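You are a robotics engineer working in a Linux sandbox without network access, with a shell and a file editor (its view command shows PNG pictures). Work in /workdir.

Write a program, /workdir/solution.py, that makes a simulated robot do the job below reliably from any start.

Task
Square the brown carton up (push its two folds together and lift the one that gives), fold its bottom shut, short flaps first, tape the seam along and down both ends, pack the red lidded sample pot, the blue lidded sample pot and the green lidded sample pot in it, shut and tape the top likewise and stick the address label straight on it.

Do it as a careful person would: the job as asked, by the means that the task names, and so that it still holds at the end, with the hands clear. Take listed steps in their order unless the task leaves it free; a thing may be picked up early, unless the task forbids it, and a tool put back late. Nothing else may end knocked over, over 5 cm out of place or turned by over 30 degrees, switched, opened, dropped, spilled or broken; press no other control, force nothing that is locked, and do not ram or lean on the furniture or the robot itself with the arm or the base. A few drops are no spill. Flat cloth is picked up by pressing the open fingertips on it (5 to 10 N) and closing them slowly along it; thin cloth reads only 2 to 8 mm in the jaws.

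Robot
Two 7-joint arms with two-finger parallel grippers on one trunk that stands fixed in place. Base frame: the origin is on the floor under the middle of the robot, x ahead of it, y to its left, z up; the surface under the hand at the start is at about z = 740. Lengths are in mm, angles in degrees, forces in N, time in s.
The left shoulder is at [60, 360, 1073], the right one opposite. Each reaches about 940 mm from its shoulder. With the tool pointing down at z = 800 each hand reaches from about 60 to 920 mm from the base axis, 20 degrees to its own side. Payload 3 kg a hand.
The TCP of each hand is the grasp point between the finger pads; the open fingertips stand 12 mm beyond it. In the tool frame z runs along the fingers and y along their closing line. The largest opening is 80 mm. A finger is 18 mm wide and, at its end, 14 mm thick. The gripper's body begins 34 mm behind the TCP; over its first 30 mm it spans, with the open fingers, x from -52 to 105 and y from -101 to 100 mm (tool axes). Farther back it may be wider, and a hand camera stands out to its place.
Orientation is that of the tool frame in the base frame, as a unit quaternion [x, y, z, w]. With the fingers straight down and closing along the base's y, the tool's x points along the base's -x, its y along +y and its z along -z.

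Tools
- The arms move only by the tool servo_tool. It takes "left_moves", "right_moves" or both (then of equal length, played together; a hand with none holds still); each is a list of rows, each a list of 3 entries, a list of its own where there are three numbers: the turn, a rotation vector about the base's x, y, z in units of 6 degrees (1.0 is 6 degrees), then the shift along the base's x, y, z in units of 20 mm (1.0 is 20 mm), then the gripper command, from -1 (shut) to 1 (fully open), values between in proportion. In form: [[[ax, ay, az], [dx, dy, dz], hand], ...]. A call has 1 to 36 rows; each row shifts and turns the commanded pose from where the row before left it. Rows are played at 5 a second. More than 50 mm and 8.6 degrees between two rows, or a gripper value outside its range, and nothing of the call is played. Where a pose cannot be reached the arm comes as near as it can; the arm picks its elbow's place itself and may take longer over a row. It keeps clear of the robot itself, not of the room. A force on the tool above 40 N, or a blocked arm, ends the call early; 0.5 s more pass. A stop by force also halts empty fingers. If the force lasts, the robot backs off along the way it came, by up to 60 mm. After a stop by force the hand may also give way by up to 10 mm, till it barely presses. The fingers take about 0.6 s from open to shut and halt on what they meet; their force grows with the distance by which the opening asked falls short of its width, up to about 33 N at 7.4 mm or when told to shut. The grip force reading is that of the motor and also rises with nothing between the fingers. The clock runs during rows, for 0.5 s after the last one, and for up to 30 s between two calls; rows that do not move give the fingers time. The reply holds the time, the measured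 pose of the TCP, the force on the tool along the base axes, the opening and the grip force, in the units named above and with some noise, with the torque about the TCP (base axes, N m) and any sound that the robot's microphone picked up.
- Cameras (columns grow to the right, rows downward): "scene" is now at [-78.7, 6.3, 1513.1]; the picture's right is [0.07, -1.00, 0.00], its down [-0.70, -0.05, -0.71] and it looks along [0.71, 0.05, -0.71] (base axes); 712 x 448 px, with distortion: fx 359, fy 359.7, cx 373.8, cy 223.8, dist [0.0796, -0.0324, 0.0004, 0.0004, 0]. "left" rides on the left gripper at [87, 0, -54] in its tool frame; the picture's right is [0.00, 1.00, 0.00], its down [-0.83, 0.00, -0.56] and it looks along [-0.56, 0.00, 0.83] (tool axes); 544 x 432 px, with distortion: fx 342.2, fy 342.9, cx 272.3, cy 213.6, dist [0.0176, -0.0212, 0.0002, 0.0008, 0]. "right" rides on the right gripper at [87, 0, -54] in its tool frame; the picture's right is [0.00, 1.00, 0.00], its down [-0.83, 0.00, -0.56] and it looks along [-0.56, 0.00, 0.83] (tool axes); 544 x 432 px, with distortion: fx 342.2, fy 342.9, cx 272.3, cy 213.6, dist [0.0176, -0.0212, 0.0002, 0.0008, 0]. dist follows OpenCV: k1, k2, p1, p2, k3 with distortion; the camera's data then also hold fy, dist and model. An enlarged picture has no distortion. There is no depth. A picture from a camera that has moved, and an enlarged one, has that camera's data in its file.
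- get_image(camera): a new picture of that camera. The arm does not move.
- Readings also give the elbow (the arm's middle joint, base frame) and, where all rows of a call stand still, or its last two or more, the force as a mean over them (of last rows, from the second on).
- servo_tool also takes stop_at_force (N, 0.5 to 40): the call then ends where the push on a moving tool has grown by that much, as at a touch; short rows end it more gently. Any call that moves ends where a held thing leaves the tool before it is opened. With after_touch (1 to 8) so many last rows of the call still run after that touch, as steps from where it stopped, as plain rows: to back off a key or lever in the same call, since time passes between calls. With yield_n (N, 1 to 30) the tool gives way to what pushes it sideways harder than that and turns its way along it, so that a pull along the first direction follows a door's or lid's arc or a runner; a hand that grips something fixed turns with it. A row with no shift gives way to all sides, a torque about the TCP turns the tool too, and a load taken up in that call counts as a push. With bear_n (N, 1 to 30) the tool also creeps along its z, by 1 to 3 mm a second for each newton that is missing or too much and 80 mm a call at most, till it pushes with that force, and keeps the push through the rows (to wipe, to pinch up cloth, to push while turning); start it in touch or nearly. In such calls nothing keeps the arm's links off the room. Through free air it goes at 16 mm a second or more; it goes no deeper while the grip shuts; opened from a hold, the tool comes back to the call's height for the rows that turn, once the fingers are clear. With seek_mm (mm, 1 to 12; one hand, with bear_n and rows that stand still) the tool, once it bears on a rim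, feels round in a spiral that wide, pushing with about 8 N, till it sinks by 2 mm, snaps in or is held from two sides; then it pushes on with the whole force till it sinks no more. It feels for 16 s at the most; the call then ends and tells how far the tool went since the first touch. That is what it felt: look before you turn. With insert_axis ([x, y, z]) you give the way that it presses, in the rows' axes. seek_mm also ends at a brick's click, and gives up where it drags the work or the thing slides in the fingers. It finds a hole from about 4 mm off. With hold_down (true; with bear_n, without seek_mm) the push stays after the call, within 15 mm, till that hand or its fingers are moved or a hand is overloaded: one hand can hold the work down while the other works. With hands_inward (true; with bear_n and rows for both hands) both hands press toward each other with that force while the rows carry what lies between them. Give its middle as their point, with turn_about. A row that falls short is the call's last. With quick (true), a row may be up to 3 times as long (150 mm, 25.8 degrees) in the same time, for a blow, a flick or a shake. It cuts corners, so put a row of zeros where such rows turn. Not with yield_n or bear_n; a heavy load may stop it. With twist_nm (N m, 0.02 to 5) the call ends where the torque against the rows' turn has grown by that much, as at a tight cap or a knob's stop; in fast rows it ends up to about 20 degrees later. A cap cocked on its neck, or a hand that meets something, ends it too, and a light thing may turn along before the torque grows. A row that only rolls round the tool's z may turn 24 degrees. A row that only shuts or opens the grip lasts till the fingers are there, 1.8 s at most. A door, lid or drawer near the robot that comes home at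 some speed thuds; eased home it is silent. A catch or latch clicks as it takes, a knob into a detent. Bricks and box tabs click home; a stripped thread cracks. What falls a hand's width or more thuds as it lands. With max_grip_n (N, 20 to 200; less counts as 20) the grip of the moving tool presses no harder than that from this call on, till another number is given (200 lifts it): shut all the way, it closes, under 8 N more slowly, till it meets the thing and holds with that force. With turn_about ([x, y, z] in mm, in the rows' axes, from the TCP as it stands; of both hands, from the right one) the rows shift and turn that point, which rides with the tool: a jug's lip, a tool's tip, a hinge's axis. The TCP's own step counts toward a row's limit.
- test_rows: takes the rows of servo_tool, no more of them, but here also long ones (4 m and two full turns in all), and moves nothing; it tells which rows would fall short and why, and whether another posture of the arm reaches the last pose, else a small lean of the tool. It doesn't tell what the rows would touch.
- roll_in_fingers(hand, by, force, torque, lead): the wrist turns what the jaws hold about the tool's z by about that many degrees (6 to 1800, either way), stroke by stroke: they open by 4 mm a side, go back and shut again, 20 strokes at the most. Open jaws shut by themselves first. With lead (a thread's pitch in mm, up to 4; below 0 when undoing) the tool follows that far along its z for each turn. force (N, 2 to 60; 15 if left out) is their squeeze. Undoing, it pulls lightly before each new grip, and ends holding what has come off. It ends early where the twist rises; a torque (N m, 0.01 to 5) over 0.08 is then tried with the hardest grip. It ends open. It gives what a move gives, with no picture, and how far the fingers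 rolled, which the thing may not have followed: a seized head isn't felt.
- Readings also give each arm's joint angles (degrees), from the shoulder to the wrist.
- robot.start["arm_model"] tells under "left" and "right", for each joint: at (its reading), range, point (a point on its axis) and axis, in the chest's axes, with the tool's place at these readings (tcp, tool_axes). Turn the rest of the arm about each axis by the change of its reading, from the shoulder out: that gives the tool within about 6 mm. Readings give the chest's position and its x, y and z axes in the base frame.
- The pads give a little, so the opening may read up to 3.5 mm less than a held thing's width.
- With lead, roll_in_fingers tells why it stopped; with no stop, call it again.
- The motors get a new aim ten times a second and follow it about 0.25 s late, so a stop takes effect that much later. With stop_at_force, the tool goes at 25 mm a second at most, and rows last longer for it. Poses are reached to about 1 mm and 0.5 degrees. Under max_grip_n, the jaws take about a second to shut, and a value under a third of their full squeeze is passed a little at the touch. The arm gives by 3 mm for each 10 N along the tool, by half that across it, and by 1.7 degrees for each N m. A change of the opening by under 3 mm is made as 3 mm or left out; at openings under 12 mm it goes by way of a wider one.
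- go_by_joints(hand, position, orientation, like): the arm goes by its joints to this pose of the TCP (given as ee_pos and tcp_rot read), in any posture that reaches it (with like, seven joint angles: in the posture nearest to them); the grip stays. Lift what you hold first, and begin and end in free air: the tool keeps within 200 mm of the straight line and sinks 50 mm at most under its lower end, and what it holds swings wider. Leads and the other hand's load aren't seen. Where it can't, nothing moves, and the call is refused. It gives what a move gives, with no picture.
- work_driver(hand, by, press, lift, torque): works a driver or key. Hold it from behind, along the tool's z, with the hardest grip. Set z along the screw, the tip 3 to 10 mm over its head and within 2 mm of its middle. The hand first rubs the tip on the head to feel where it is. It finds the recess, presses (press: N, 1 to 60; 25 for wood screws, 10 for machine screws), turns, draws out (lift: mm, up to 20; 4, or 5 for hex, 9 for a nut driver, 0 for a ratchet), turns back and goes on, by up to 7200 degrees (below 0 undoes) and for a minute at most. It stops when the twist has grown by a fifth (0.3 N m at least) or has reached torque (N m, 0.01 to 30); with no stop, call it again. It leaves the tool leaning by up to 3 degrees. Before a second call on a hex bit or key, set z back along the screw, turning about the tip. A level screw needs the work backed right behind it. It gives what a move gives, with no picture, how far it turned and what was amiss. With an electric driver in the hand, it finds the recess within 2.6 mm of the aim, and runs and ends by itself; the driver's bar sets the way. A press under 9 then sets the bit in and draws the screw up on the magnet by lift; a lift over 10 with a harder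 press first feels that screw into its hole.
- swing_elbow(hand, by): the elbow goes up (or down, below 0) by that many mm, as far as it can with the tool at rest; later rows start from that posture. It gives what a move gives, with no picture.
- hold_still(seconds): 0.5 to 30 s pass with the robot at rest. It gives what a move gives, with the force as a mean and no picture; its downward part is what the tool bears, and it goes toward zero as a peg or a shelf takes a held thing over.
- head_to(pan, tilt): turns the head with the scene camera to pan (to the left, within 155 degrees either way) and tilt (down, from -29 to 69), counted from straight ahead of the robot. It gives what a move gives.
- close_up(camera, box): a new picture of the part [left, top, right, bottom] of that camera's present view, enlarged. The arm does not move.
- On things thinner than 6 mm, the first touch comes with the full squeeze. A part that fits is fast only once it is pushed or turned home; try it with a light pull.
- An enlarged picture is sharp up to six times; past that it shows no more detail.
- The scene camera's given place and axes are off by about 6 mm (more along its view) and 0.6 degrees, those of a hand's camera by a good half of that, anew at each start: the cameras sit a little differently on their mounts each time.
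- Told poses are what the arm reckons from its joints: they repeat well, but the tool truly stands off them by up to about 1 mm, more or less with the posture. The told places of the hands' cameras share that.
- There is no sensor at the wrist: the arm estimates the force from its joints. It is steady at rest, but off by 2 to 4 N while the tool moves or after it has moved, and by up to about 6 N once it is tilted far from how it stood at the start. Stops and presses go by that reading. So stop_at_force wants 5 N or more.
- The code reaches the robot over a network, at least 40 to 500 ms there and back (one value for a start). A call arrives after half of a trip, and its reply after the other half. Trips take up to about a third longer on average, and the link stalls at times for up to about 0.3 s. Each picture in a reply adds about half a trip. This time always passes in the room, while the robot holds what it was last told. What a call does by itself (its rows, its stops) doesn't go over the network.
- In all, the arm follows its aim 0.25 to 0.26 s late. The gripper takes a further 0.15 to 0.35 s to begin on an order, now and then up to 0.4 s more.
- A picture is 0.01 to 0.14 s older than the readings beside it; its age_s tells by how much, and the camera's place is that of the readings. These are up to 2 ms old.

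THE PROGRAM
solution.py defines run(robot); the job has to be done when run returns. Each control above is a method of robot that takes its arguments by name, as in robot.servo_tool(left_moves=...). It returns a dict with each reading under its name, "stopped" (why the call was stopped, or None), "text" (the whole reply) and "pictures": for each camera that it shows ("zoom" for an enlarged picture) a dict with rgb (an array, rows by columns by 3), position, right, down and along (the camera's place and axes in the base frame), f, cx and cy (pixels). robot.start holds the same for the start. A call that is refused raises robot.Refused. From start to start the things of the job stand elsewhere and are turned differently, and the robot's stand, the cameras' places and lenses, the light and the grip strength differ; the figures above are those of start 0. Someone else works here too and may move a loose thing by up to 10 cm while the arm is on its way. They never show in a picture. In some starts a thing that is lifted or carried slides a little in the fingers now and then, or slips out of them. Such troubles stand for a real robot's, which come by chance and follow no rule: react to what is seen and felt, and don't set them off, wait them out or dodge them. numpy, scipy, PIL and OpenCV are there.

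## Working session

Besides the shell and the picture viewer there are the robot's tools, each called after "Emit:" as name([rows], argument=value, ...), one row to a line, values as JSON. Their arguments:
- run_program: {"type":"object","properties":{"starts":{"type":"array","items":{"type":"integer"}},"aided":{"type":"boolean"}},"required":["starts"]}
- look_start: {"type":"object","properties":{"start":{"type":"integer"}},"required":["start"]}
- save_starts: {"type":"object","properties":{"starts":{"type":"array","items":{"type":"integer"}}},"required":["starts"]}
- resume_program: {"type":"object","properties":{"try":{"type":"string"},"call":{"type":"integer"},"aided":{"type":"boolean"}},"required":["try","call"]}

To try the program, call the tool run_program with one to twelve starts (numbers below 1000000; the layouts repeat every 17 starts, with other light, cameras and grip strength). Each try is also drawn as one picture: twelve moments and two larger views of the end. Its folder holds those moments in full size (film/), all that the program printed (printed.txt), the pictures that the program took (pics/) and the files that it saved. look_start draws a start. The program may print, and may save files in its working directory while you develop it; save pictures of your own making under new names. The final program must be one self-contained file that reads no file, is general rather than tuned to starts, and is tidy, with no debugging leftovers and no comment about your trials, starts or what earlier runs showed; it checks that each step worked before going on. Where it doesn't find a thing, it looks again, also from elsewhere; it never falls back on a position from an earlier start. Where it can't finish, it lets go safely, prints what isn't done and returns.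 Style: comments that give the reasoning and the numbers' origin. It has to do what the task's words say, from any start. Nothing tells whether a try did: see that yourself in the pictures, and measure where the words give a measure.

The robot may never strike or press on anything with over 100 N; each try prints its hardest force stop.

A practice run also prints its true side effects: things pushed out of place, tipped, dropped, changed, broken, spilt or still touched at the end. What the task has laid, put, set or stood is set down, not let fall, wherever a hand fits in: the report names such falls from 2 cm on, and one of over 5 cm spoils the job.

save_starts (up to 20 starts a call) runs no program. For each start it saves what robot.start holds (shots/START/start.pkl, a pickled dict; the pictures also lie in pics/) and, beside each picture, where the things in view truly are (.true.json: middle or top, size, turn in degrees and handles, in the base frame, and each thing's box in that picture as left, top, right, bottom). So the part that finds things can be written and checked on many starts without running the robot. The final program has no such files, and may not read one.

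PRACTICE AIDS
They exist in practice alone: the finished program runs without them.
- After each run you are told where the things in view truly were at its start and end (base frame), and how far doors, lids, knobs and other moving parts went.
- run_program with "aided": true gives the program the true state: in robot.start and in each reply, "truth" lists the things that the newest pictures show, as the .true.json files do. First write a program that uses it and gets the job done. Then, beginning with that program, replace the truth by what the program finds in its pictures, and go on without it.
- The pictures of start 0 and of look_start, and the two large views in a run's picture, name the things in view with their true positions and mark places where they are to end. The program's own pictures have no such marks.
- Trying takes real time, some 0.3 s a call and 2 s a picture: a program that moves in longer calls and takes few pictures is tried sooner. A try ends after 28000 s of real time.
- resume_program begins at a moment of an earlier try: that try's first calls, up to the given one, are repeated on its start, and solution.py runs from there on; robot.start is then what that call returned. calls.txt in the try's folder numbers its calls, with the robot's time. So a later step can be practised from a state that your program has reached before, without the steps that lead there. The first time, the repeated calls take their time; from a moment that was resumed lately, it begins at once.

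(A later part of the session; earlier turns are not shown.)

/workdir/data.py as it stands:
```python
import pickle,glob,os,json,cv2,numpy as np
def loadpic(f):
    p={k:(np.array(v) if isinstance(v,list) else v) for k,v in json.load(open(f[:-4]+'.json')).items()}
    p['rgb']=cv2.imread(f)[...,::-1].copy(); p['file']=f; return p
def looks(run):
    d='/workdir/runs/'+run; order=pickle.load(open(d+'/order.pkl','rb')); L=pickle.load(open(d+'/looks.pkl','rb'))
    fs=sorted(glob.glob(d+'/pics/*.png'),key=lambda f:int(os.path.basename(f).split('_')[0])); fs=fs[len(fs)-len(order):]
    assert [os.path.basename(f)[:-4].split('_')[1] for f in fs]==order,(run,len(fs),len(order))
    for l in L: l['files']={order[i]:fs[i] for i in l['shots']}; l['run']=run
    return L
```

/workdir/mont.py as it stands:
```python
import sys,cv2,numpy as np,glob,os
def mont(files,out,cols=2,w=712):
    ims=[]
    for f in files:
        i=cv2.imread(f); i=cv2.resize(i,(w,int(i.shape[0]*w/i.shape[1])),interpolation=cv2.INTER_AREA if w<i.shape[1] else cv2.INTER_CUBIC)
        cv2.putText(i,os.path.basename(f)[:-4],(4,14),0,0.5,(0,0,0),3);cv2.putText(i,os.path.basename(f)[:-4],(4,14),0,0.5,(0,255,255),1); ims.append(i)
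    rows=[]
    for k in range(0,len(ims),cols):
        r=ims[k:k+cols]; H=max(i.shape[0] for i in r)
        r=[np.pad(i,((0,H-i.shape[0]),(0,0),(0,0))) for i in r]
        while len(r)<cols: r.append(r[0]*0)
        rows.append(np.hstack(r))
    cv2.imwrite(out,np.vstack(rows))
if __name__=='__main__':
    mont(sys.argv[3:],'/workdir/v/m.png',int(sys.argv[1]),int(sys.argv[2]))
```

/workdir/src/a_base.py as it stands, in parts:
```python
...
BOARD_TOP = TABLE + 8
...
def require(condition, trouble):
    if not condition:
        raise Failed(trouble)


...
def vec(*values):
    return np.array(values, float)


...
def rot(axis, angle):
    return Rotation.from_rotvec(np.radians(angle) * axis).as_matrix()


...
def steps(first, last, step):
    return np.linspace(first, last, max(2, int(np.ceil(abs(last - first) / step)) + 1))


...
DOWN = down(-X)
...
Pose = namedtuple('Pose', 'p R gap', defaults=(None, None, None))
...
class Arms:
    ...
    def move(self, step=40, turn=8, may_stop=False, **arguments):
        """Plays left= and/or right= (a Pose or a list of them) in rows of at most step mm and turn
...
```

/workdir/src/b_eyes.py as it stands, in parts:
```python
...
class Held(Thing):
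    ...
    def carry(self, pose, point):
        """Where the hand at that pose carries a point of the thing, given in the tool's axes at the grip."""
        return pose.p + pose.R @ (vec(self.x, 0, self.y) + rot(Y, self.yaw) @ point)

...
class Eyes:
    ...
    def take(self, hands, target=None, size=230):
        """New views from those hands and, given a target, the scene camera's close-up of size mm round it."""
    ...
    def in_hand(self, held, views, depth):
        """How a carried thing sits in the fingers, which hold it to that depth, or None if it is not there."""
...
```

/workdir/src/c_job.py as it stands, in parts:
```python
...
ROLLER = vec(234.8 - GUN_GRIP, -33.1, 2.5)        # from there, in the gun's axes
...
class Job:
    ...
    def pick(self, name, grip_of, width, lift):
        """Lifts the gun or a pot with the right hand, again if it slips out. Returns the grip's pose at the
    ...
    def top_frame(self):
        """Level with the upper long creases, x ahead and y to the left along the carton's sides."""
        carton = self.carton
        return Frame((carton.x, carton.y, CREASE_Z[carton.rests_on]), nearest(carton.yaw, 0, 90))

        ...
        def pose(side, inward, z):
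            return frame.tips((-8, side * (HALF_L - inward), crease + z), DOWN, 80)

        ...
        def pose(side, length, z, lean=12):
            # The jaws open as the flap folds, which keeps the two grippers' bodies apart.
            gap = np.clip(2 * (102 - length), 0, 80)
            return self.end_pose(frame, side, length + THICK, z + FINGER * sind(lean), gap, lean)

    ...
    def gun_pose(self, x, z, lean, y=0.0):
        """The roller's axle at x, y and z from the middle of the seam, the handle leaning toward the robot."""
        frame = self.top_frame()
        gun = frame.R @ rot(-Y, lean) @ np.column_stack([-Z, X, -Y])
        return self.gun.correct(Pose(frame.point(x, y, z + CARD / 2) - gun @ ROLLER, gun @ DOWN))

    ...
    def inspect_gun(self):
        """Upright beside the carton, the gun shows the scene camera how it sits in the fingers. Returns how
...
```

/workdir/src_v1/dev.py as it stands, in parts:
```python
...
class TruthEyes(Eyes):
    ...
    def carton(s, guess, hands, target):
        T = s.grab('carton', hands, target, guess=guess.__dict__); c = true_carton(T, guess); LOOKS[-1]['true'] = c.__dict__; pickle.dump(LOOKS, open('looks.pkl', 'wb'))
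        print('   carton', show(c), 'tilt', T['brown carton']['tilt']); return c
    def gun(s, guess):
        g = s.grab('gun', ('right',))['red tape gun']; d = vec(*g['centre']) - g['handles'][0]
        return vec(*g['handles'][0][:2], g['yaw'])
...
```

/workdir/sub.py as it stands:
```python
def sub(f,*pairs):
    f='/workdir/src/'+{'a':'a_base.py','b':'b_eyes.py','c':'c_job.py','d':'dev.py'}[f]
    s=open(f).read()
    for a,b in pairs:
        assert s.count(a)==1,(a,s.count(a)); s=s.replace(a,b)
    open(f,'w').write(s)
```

```bash
cd /workdir && sed -n '/^5 shut/,$p' runs/100_start18/log.txt | cut -c1-170 | head -24; sed -n '/^10 shut/,$p' runs/100_start25/log.txt | cut -c1-170; grep -h "roller moved\|heard" runs/100_start2*/log.txt | tr '\n' ';' | tr -s ' '
```

```text
5 shut and tape the bottom [call 89 t198]
   look hold_seam flaps [602.2 4.1 -4.1 87.1 90. 90. 44.6 90. ] err [-2. -0.4 0.1 -0.8 -1.5 -1.5 0.7 0.7] q 0.49
   look hold_seam flaps [601.6 3. -1.7 87.3 90. 90. 90. 90. ] err [-2.4 -0.7 0.5 -0.2 -1.5 -1.5 -0.4 -0.4] q 0.55
   joints right [-129.4, 12.8, 135.1, 126.9, -10.1, 62.9, 11.4] -> [-0.1, -8.4, 3.5, 127.0, 0.3, 61.3, 3.2] off [-0.5  0.1 -0.2] 4.8s 
   find approach tape gun [ 602.4 -357.6 -6. ] err [-0.6 0.4 0. ] q 0.85 best 0.68
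   still tape gun [ 604.5 -357.6 -5.8] err [1.5 0.4 0.2] q 0.81 d 2.1
    gun lifted [-1.7 -0.1 -0.2] y -0 21.9 FL [ 0.2 -1.8 15. ] [598.0, -68.0, 866.0]
    gun aside [-2.2 -0.2  0.6] y -0 21.9 FL [-0.1 -2.1 15.4] [598.0, -68.0, 866.0]
   in hand held [-3.1 -1.5 1.1] q 0.57
    roller moved 1.9
    gun mid [-2.5 -0.   0.3] y 0 21.9 FL [-1.4 -1.5 16.8] [598.0, -69.0, 866.0]
   heard 140 ('lay_strip', 1475)  snap
! STOP 141 ('inspect_gun', 1427) stopped in row 12 (right hand): the held thing left the tool; the comm [605.4, 55.9, 938.8] [-2.3, -2.5, 3.7] [0.4, -0.18, 0.34] [36.0, 2
!   heard 141 ('inspect_gun', 1427)  thud
Trying again: stopped in row 12 (right hand): the held thing left the tool; the commanded pose is now the measured one.
   look attempt flaps [603.7 2.6 -1.6 86.8 90. 90. 90. 90. ] err [-1.8 -0.9 0.4 -0.7 -1.5 -1.4 -0.3 -0.2] q 0.37
   look hold_seam flaps [603.5 3. -1.8 87.1 90. 90. 90. 90. ] err [-2. -0. -0.1 -0.2 -1.5 -1.4 -0.3 -0.3] q 0.37
!  look hold_seam flaps [603.5 2.1 -1.2 87. 90. 90. 70.3 90. ] err [ -2. -0.1 0.8 -0.6 -1.5 -1.4 -20. -0.3] <<< q 0.42
! not found approach tape gun [ 572. -407.2 -20.1] q 0.03 best 0.08
! not found seek tape gun [ 622.4 -215.2 -17.6] q 0.10 best 0.20
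! not found seek tape gun [ 774.6 -460.7 25.6] q 0.11 best 0.25
! not found seek tape gun [ 774.5 -194.4 7.8] q 0.32 best 0.50
Trying again: the tape gun is not to be seen.
   look attempt flaps [602.8 3.2 -1.6 86.9 90. 90. 90. 90. ] err [-1.9 -0.3 0.3 -0.7 -1.5 -1.4 -0.4 -0.3] q 0.38
10 shut and tape the top [call 249 t523]
   look shut_in_turn bottom [603.2 -8.8 -2.9 92.9 90. 90. 90. -64.3] err [-0.3 -0.8 -0.1 0.5 0. 0. -0.3 -0.9] q 0.53
   look hold_seam bottom [603.3 -8. -2.9 93.1 90. 90. 39.5 90. ] err [-0.2 0. -0.1 0.7 0. 0. -0.6 -0.3] q 0.61
   look hold_seam bottom [602.6 -9.1 -2.6 93.4 90. 90. 90. 90. ] err [-1.2 -0.6 -0. 0.8 0. 0. -0.3 -0.3] q 0.62
   joints right [-63.7, -19.1, 62.6, 126.2, 18.9, 64.3, -10.8] -> [-8.6, -8.5, 11.6, 126.9, 2.1, 61.3, 1.8] off [ 0.   0.2 -0.2] 2.3s 
   find approach tape gun [ 605.7 -376.7 -0.7] err [-0.3 -0.7 0.3] q 0.80 best 0.77
   still tape gun [ 607.7 -377. -0.4] err [ 1.7 -1. 0.6] q 0.70 d 2.0
! STOP 287 ('pick', 924) stopped in row 11 (right hand): the held thing left the tool; the comm [534.5, -6.3, 872.0] [0.1, 4.1, 9.6] [-0.38, 0.02, 0.11] [0.5, 27.5, 37.5,
Trying again: the tape gun is not in the hand.
   find approach tape gun [ 599.2 -386.2 -2.6] err [-0.8 -0.2 0.4] q 0.81 best 0.74
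   still tape gun [ 601.2 -387. -2.2] err [ 1.2 -1. 0.8] q 0.68 d 2.1
!   slid gun lifted [ 0.9 22.1  1. ] y 0 21.8 FL [1.3 3.9 8.3] [604.0, -81.0, 797.0]
    gun aside [ 1.2 22.2  0.3] y 1 21.8 FL [1.1 3.6 8.7] [604.0, -81.0, 797.0]
   in hand held [ 3.5 24.3 0.2] q 0.59
!   roller moved 24.9
   find approach tape gun [ 608.2 -376.6 -0.7] err [-0.8 -0.6 0.3] q 0.82 best 0.75
   still tape gun [ 609.9 -376.7 -0.4] err [ 0.9 -0.7 0.6] q 0.72 d 1.8
    gun lifted [ 0.  -0.8 -0.5] y -0 21.9 FL [2.  3.1 8.4] [604.0, -81.0, 797.0]
    gun aside [ 0.3 -0.4  0.2] y 0 21.9 FL [1.7 2.5 7.8] [604.0, -81.0, 797.0]
   in hand held [0.9 0.1 0.7] q 0.57
    roller moved 2.2
    gun mid [-0.1 -0.5 -0.5] y -0 21.9 FL [ 0.1  1.7 23.6] [604.0, -81.0, 797.0]
   heard 334 ('lay_strip', 1475)  snap
    gun aside [ 0.1 -0.5  0.2] y -0 21.9 FL [-3.   2.6 24.3] [605.0, -81.0, 797.0]
   in hand held [-0.2 0.1 0.3] q 0.55
    roller moved 1.2
   joints left [-102.2, 31.9, 108.7, 125.1, -32.0, 69.6, 22.0] -> [13.5, -8.5, -15.2, 126.7, -2.3, 61.6, -0.6] off [ 0.1 -0.4 -0.4] 4.5s 
   joints right [-27.9, -9.7, 30.1, 126.8, 5.4, 61.7, -0.5] -> [0.6, -8.3, 2.7, 126.7, 0.3, 61.6, 3.4] off [0.  0.3 0.3] 1.7s 
   look seal bottom [604.6 -8.9 -2.4 93.1 90. 90. 90. 90. ] err [ 0.1 0.1 -0.2 0.5 0. 0. -0.3 -0.2] q 0.43
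   fmax 25 13 ['snap']
11 lay the label on [call 350 t740]
   find approach label feeder [690.2 291.9 35.3] err [-0.8 0.9 0.3] q 0.77 best 1.10
   find approach label feeder [690.3 292.1 35.5] err [-0.7 1.1 0.5] q 0.68 best 0.98
   joints left [12.5, 34.8, -13.1, 87.9, 17.3, 71.3, 28.7] -> [-62.3, 38.8, 89.7, 132.5, -99.4, 71.3, 26.2] off [-0.   0.7 -0.1] 4.2s 
   still label feeder [689.8 291.7 35.7] err [-1.2 0.7 0.7] q 0.52 d 0.6
   joints left [-60.9, 38.3, 83.9, 126.6, -100.3, 66.5, 21.6] -> [-42.9, 45.1, 88.7, 128.2, -104.2, 60.0, 8.9] off [ 0.1 -0.2 -0.1] 1.3s 
   in hand held [-2.5 -1.4 0.1] q 0.78
   fmax 5 7 
12 press the label down [call 372 t785]
   joints left [-90.2, 55.6, 107.7, 122.5, -51.9, 84.6, 35.9] -> [29.9, -10.1, -30.8, 127.1, -5.9, 61.5, 2.3] off [-0.7 -0.6  0.2] 5.0s 
   look press_label bottom [600.9 -9.8 -2.3 93.1 90. 90. 90. 90. ] err [-0.6 -0.5 -0.1 0.5 0.1 0.1 -0.2 -0.2] q 0.42
   find press_label label [599.4 22.7 -2.3] err [-0.6 0.7 0.7] q 0.78 best 1.08
The label lies 0 degrees off the line of the carton.
   fmax 2 9 
13 push the carton back from the edge [call 384 t811]
   joints left [30.6, -10.0, -31.5, 126.8, -6.0, 61.7, 2.4] -> [-0.4, -8.5, -1.7, 127.0, -0.5, 61.4, -2.0] off [ 0.2 -0.2  0.3] 1.7s 
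   look push_back bottom [639.7 -9.7 -7.1 92.7 90. 90. 90. 90. ] err [-0.3 -0.2 -0. 0.4 0.1 0.1 -0.2 -0.2] q 0.47
Trying again: the carton did not slide.
!  look attempt bottom [639.8 -9.8 -7.1 92.8 76.6 90. 90. 90. ] err [ -0.2 -0.3 -0. 0.5 -13.3 0.1 -0.2 -0.2] <<< q 0.44
!  look push_back bottom [643.4 -9.8 -7.6 92.7 76.3 90. 90. 90. ] err [ -0.3 -0.3 0. 0.3 -13.6 0.1 -0.2 -0.2] <<< q 0.44
   fmax 2 2 
Done.
 roller moved 2.0; heard 138 ('lay_strip', 1475) snap; roller moved 0.2; roller moved 1.6; heard 312 ('lay_strip', 1475) snap; roller moved 3.4; roller moved 5.7; heard 135 ('lay_strip', 1475) snap; roller moved 1.2; roller moved 1.2; heard 313 ('lay_strip', 1475) snap; roller moved 0.3; roller moved 2.5; heard 139 ('lay_strip', 1475) snap; roller moved 1.5; roller moved 0.6; heard 307 ('lay_strip', 1475) snap; roller moved 0.6; roller moved 2.5; heard 137 ('lay_strip', 1475) snap; roller moved 5.2;! roller moved 24.9; roller moved 2.2; heard 334 ('lay_strip', 1475) snap; roller moved 1.2; roller moved 0.1; heard 137 ('lay_strip', 1475) snap; roller moved 3.9; roller moved 0.8; heard 317 ('lay_strip', 1475) snap; roller moved 4.1;
```

```bash
cd /workdir && ls runs/100_start18/pics/*.png | tail -3; python3 - <<'P'
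import glob,cv2
from mont import mont
fs=sorted(glob.glob('runs/100_start18/pics/*.png'),key=lambda f:int(f.split('/')[-1].split('_')[0]))
from data import *
L=looks('100_start18'); s=[l['files']['right'] for l in L if l['who'][-1]=='seek'][:3]
mont([fs[-2]]+s,'v/m.png',2,640)
P
```

```text
runs/100_start18/pics/257_zoom.png
runs/100_start18/pics/260_scene.png
runs/100_start18/pics/261_zoom.png
```

View /workdir/v/m.png

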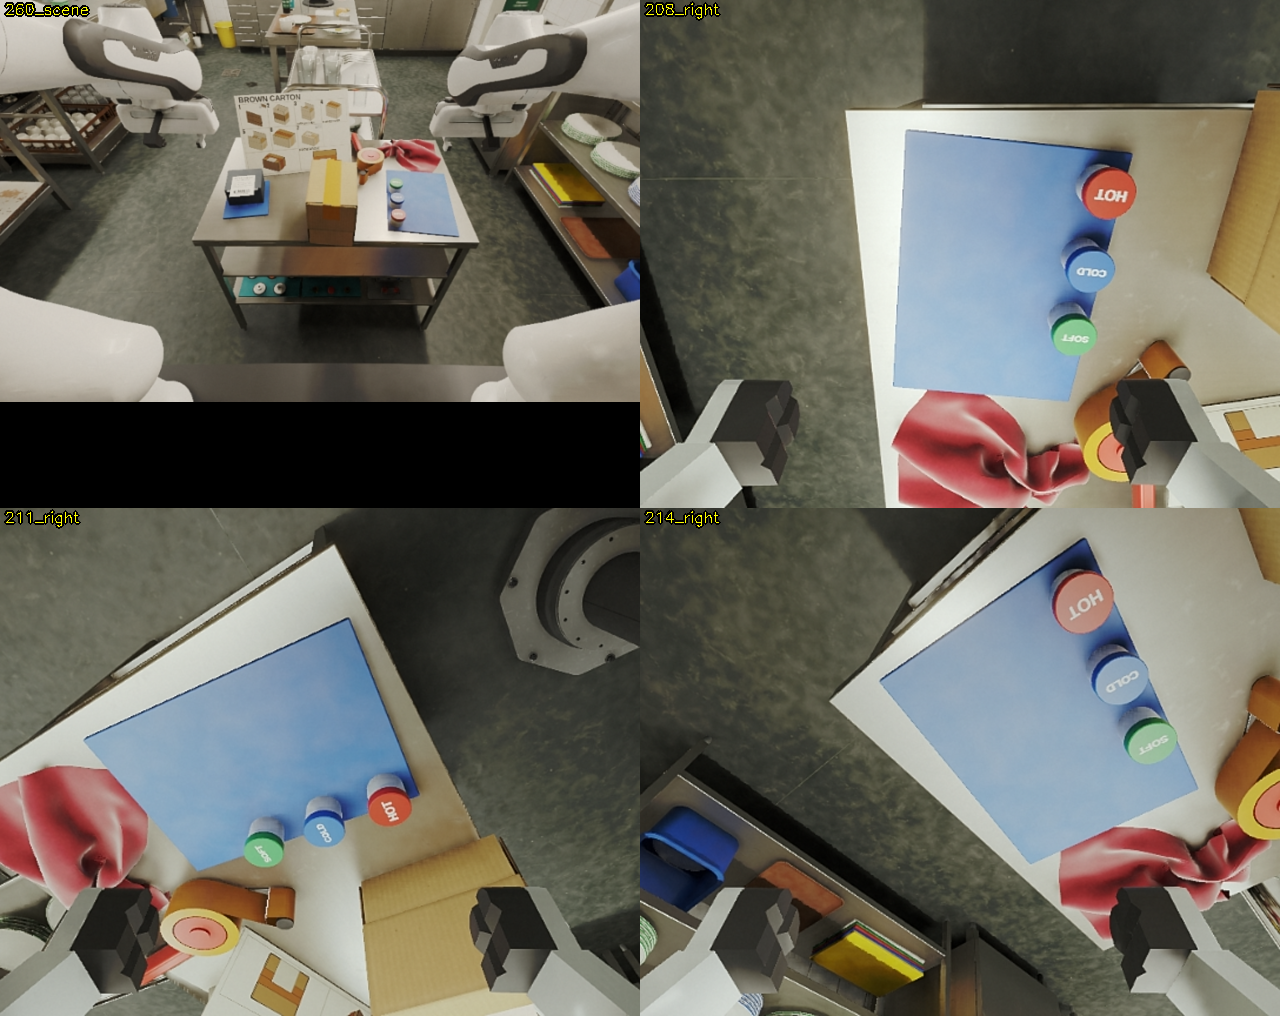

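```bash
cd /workdir && grep -H "held thing left" runs/*/printed.txt runs/*/log.txt 2>/dev/null | grep STOP | sed 's/runs\///; s/\/printed.txt//; s/\/log.txt//' | sort -u | cut -c1-100; grep -H "slid" runs/*/log.txt | sed 's/runs\///; s/\/log.txt//' | cut -c1-75 | grep -v "start18" | tail -40
```

```text
028_start2:   STOP in row 4 (right hand): the held thing left the tool; the commanded 
057_start2:   STOP 116 stopped in row 5 (right hand): the held thing left the tool; the commanded po
063_start2:! STOP 212 ('pick', 878) stopped in row 5 (right hand): the held thing left the tool; the
063_start8:! STOP 298 ('pick', 878) stopped in row 9 (right hand): the held thing left the tool; the
064_start8:! STOP 291 ('pick', 878) stopped in row 8 (right hand): the held thing left the tool; the
068_start11:! STOP 222 ('pick', 878) stopped in row 5 (right hand): the held thing left the tool; th
095_start17:! STOP 192 ('pick', 915) stopped in row 4 (right hand): the held thing left the tool; th
097_start18:! STOP 119 ('pick', 915) stopped in row 9 (right hand): the held thing left the tool; th
100_start18:! STOP 141 ('inspect_gun', 1427) stopped in row 12 (right hand): the held thing left the
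100_start25:! STOP 287 ('pick', 924) stopped in row 11 (right hand): the held thing left the tool; t
100_start26:! STOP 222 ('pick', 924) stopped in row 5 (right hand): the held thing left the tool; th
082_start6:   look slide_flat side [576.5 55.8 -90.4 5.7] err [-0.5 -0.2 -0
082_start6:   look slide_flat side [575. 58.5 -90. 5.7] err [-0. -0.5 -0. -
082_start6:   near limit ('slide_flat', 976) left [29.6, 33.3, -3.2, 120.6,
082_start6:   look slide_flat side [576.1 52.9 -90.3 5.1] err [ 0.1 -1.1 0.
082_start6:   look slide_flat side [575.2 60. -89.9 5.7] err [ 0.2 -0. -0.1
082_start6:   look slide_flat side [575.4 53.1 -89.8 5.2] err [ 0.4 -0.9 -0
082_start6:   look slide_flat side [575.5 59.4 -90.1 5.7] err [-0.5 0.4 -0.
082_start6:   look slide_flat side [575.8 58.7 -90.4 5.6] err [-0.2 -0.3 -0
083_start14:   look slide_flat side [576.7 47.4 -90.1 2. ] err [ 0.7 -0.6 0
083_start15:   near limit ('slide_flat', 980) left [41.9, 8.6, -16.4, 118.6
083_start15:   look slide_flat side [577.2 49.2 -90.2 2. ] err [ 0.2 -0.8 -
083_start16:   look slide_flat side [577.6 57.4 -90.3 2. ] err [-1.4 0.4 -0
083_start16:   near limit ('slide_flat', 976) left [24.5, 33.1, 0.4, 120.9,
083_start16:   look slide_flat side [576.6 58.1 -90. 2. ] err [-1.4 0.1 -0.
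083_start16:!   slid gun aside [-0.9 -0.1  6.2] y -0 22.0 FL [ 1.3 -1.3 12.
083_start3:   look slide_flat side [576.5 49.4 -90.4 2. ] err [-1.5 0.4 -0.
083_start6:   look slide_flat side [576.3 55.5 -89.8 2. ] err [-0.7 -0.5 -0
092_start16:   look slide_flat side [576.6 57.4 -90.2 2. ] err [-1.4 0.4 0.
093_start16:   look slide_flat side [576.7 56.8 -90.2 2. ] err [-1.3 -0.2 -
094_start16:   look slide_flat side [576.7 57.2 -90.2 2. ] err [-1.3 0.2 0.
094_start4:   near limit ('slide_flat', 1003) right [57.1, 16.2, -26.3, 109
094_start4:   look slide_flat side [576.7 168.9 -89.6 2. ] err [-0.3 -1.1 -
094_start7:   look slide_flat side [576.6 134.4 -89.8 2. ] err [ 0.6 -1.6 -
094_start9:   look slide_flat side [576.2 77.2 -90.2 2. ] err [ 0.2 0.2 -0.
095_start17:   look slide_flat side [576.9 59.9 -90. 2. ] err [-0.1 -1.1 -0
095_start19:   look slide_flat side [575.6 82.2 -90.1 2. ] err [-0.4 -0.8 -
095_start19:!   slid pot held [-10.8  -0.5  21.5] 22 46.8
095_start19:!   slid pot held [-10.6  -0.7  19.6] 17 46.8
095_start21:   near limit ('slide_flat', 1008) right [57.3, 16.1, -26.7, 10
095_start21:   look slide_flat side [576.5 167.4 -90.1 2. ] err [ 0.5 -1.6 
095_start22:   look slide_flat side [576.1 64.2 -90.3 2. ] err [ 0.1 0.2 -0
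095_start24:   look slide_flat side [576.6 134.3 -89.9 2. ] err [-0.4 -0.7 
100_start20:   look slide_flat side [577.6 52.1 -90.1 2. ] err [-0.4 -0.9 -
100_start21:   near limit ('slide_flat', 1018) right [57.5, 16.0, -26.8, 10
100_start21:   look slide_flat side [575.8 168.3 -90.2 2. ] err [ 0.8 -0.7 
100_start23:   look slide_flat side [576.3 55.1 -89.8 2. ] err [-0.7 0.1 -0
100_start25:   look slide_flat side [576.4 69.4 -90.3 2. ] err [-0.6 0.4 -0
100_start25:!   slid gun lifted [ 0.9 22.1  1. ] y 0 21.8 FL [1.3 3.9 8.3] 
100_start25:Trying again: the carton did not slide.
100_start26:   look slide_flat side [575.9 78.9 -89.7 2. ] err [-0.1 -0.1 -
```

```bash
cd /workdir && python3 - <<'P'
from sub import sub
sub('c',
('''    def pick(self, name, grip_of, width, lift):
        """Lifts the gun or a pot with the right hand, again if it slips out. Returns the grip's pose at the
        place where it lay at first, since it belongs there."""
''','''    def pick(self, name, grip_of, width, heights):
        """Lifts the gun or a pot through those heights with the right hand, again if it slips out. Returns
        the grip's pose at the place where it lay at first, since it belongs there."""
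'''),
('''                    # Slowly at first: in a weak grip the gun's head sags till its handle lies against the gripper.
                    arms.move(right=[Pose(grip.p + up * Z) for up in (*steps(4, 60, 6), lift)], step=20, may_stop=True)
''','''                    arms.move(right=[Pose(grip.p + up * Z) for up in heights], step=20, may_stop=True)
'''),
("            arms.move(right=Pose(grip.p + lift * Z))\n","            arms.move(right=Pose(grip.p + heights[-1] * Z))\n"),
("grip = self.pick(name, grip_of, 47, carry - BOARD_TOP - height)","grip = self.pick(name, grip_of, 47, [carry - BOARD_TOP - height])"),
('''            grip = self.pick('tape gun', grip_of, 21.8, 170)
''','''            # The head's weight twists the grip with 0.3 N m, nearly all that weak jaws hold: no jerk on top of it.
            grip = self.pick('tape gun', grip_of, 21.8, np.r_[np.cumsum(steps(4, 20, 2)), 170])
'''),
('''            self.arms.move(right=Pose(vec(650, grip.p[1] + 60, self.gun_pose(0, 40, 0).p[2])), step=20)
            self.inspect_gun()
''','''            aside = self.gun_pose(115, 40, -10, -130)
            self.arms.move(right=[Pose(vec(650, grip.p[1] + 60, aside.p[2])), aside], step=20)
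            self.inspect_gun()
'''),
('''        """Upright beside the carton, the gun shows the scene camera how it sits in the fingers. Returns how
        far the roller has slid across the seam since the last time."""
        before, aside = self.gun_pose(0, 0, 0), self.gun_pose(115, 40, -10, -130)
        self.arms.move(right=aside, step=25)
        seen = self.eyes.in_hand(replace(self.gun, hand=aside), self.eyes.take((), aside.p, 260), 24)
        require(seen, 'the tape gun sits badly in the hand')
        slid = seen.carry(before, DOWN.T @ ROLLER) - self.gun.carry(before, DOWN.T @ ROLLER)
        self.gun = seen
        return abs(slid @ self.top_frame().R[:, 1])
''','''        """Held upright, the gun shows the scene camera how it sits in the fingers. Returns how far its
        roller has slid across the seam since the last time."""
        before = replace(self.gun, hand=self.arms.aim['right'])
        seen = self.eyes.in_hand(before, self.eyes.take((), before.hand.p, 260), 24)
        require(seen, 'the tape gun sits badly in the hand')
        self.gun, roller = seen, DOWN.T @ ROLLER
        return abs((seen.place_of(roller) - before.place_of(roller)) @ self.top_frame().R[:, 1])
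'''),
("        require(min(carton.left, carton.right) > 70, 'a long flap stayed open')","        require(min(carton.left, carton.right) > 60, 'a long flap stayed open')     # it would spring back to 45"),
("require(min(carton.left, carton.right) > 70, 'the tape does not hold the flaps')","require(min(carton.left, carton.right) > 60, 'the tape does not hold the flaps')"),
("arms.move(right=[pose(0, -3), pose(by, -3), pose(by, 15)], step=6)","arms.move(right=[pose(0, -5), pose(by, -5), pose(by, 15)], step=6)       # about 7 N"),
)
sub('b',('''    def carry(self, pose, point):
        """Where the hand at that pose carries a point of the thing, given in the tool's axes at the grip."""
        return pose.p + pose.R @ (vec(self.x, 0, self.y) + rot(Y, self.yaw) @ point)
''','''    def place_of(self, point):
        """Where a point of the thing is now, given in the tool's axes as it was taken."""
        return self.hand.p + self.hand.R @ (vec(self.x, 0, self.y) + rot(Y, self.yaw) @ point)
'''),
('''        origin = self.hand.p + self.hand.R @ vec(self.x, 0, self.y)
''','''        origin = self.place_of(np.zeros(3))
'''))
s=open('mk').read().replace('"self.arms.move(right=aside, step=25)":\'gun aside\'','"before = replace(self.gun, hand=self.arms.aim[\'right\'])":\'gun aside\'')
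open('mk','w').write(s)
P
./mk quiet; grep -h -A3 "^13 push" runs/100*/log.txt runs/095*/log.txt | grep "fmax\|look" | cut -c1-60; grep -h -A12 "^8 pack" runs/100*/log.txt | grep -c xxx; for r in runs/100*/log.txt; do sed -n '/^8 pack/,/^9 /p' $r | grep fmax; done
```

```text
   look push_back bottom [651. -29. -4.4 92.8 90. 90. 90. 90
   fmax 3 3 
   look push_back bottom [655.8 95.6 -16.4 92.9 90. 90. 90. 
   fmax 3 3 
   look push_back bottom [654.6 -25.2 -5.4 92.6 90. 90. 90. 
   look push_back bottom [639.7 -9.7 -7.1 92.7 90. 90. 90. 9
   look push_back bottom [653.3 -4.2 -7.5 92.3 90. 90. 90. 9
   fmax 3 2 
   look push_back bottom [656.8 -21.3 -2.9 92.8 90. 90. 90. 
   fmax 3 2 
   look push_back bottom [655.6 3.6 -9.3 92.4 90. 90. 90. 90
   fmax 2 3 
   look push_back bottom [658.6 96.5 -12.8 92.7 90. 90. 90. 
   fmax 3 3 
   look push_back bottom [657.8 -14.1 -3.1 92.8 90. 90. 90. 
   fmax 2 3 
   look push_back bottom [658. 57.4 -11.1 92.9 90. 90. 90. 9
   fmax 3 2 
0
   fmax 4 4 
   fmax 3 3 
   fmax 3 3 
   fmax 3 3 
   fmax 3 3 
```

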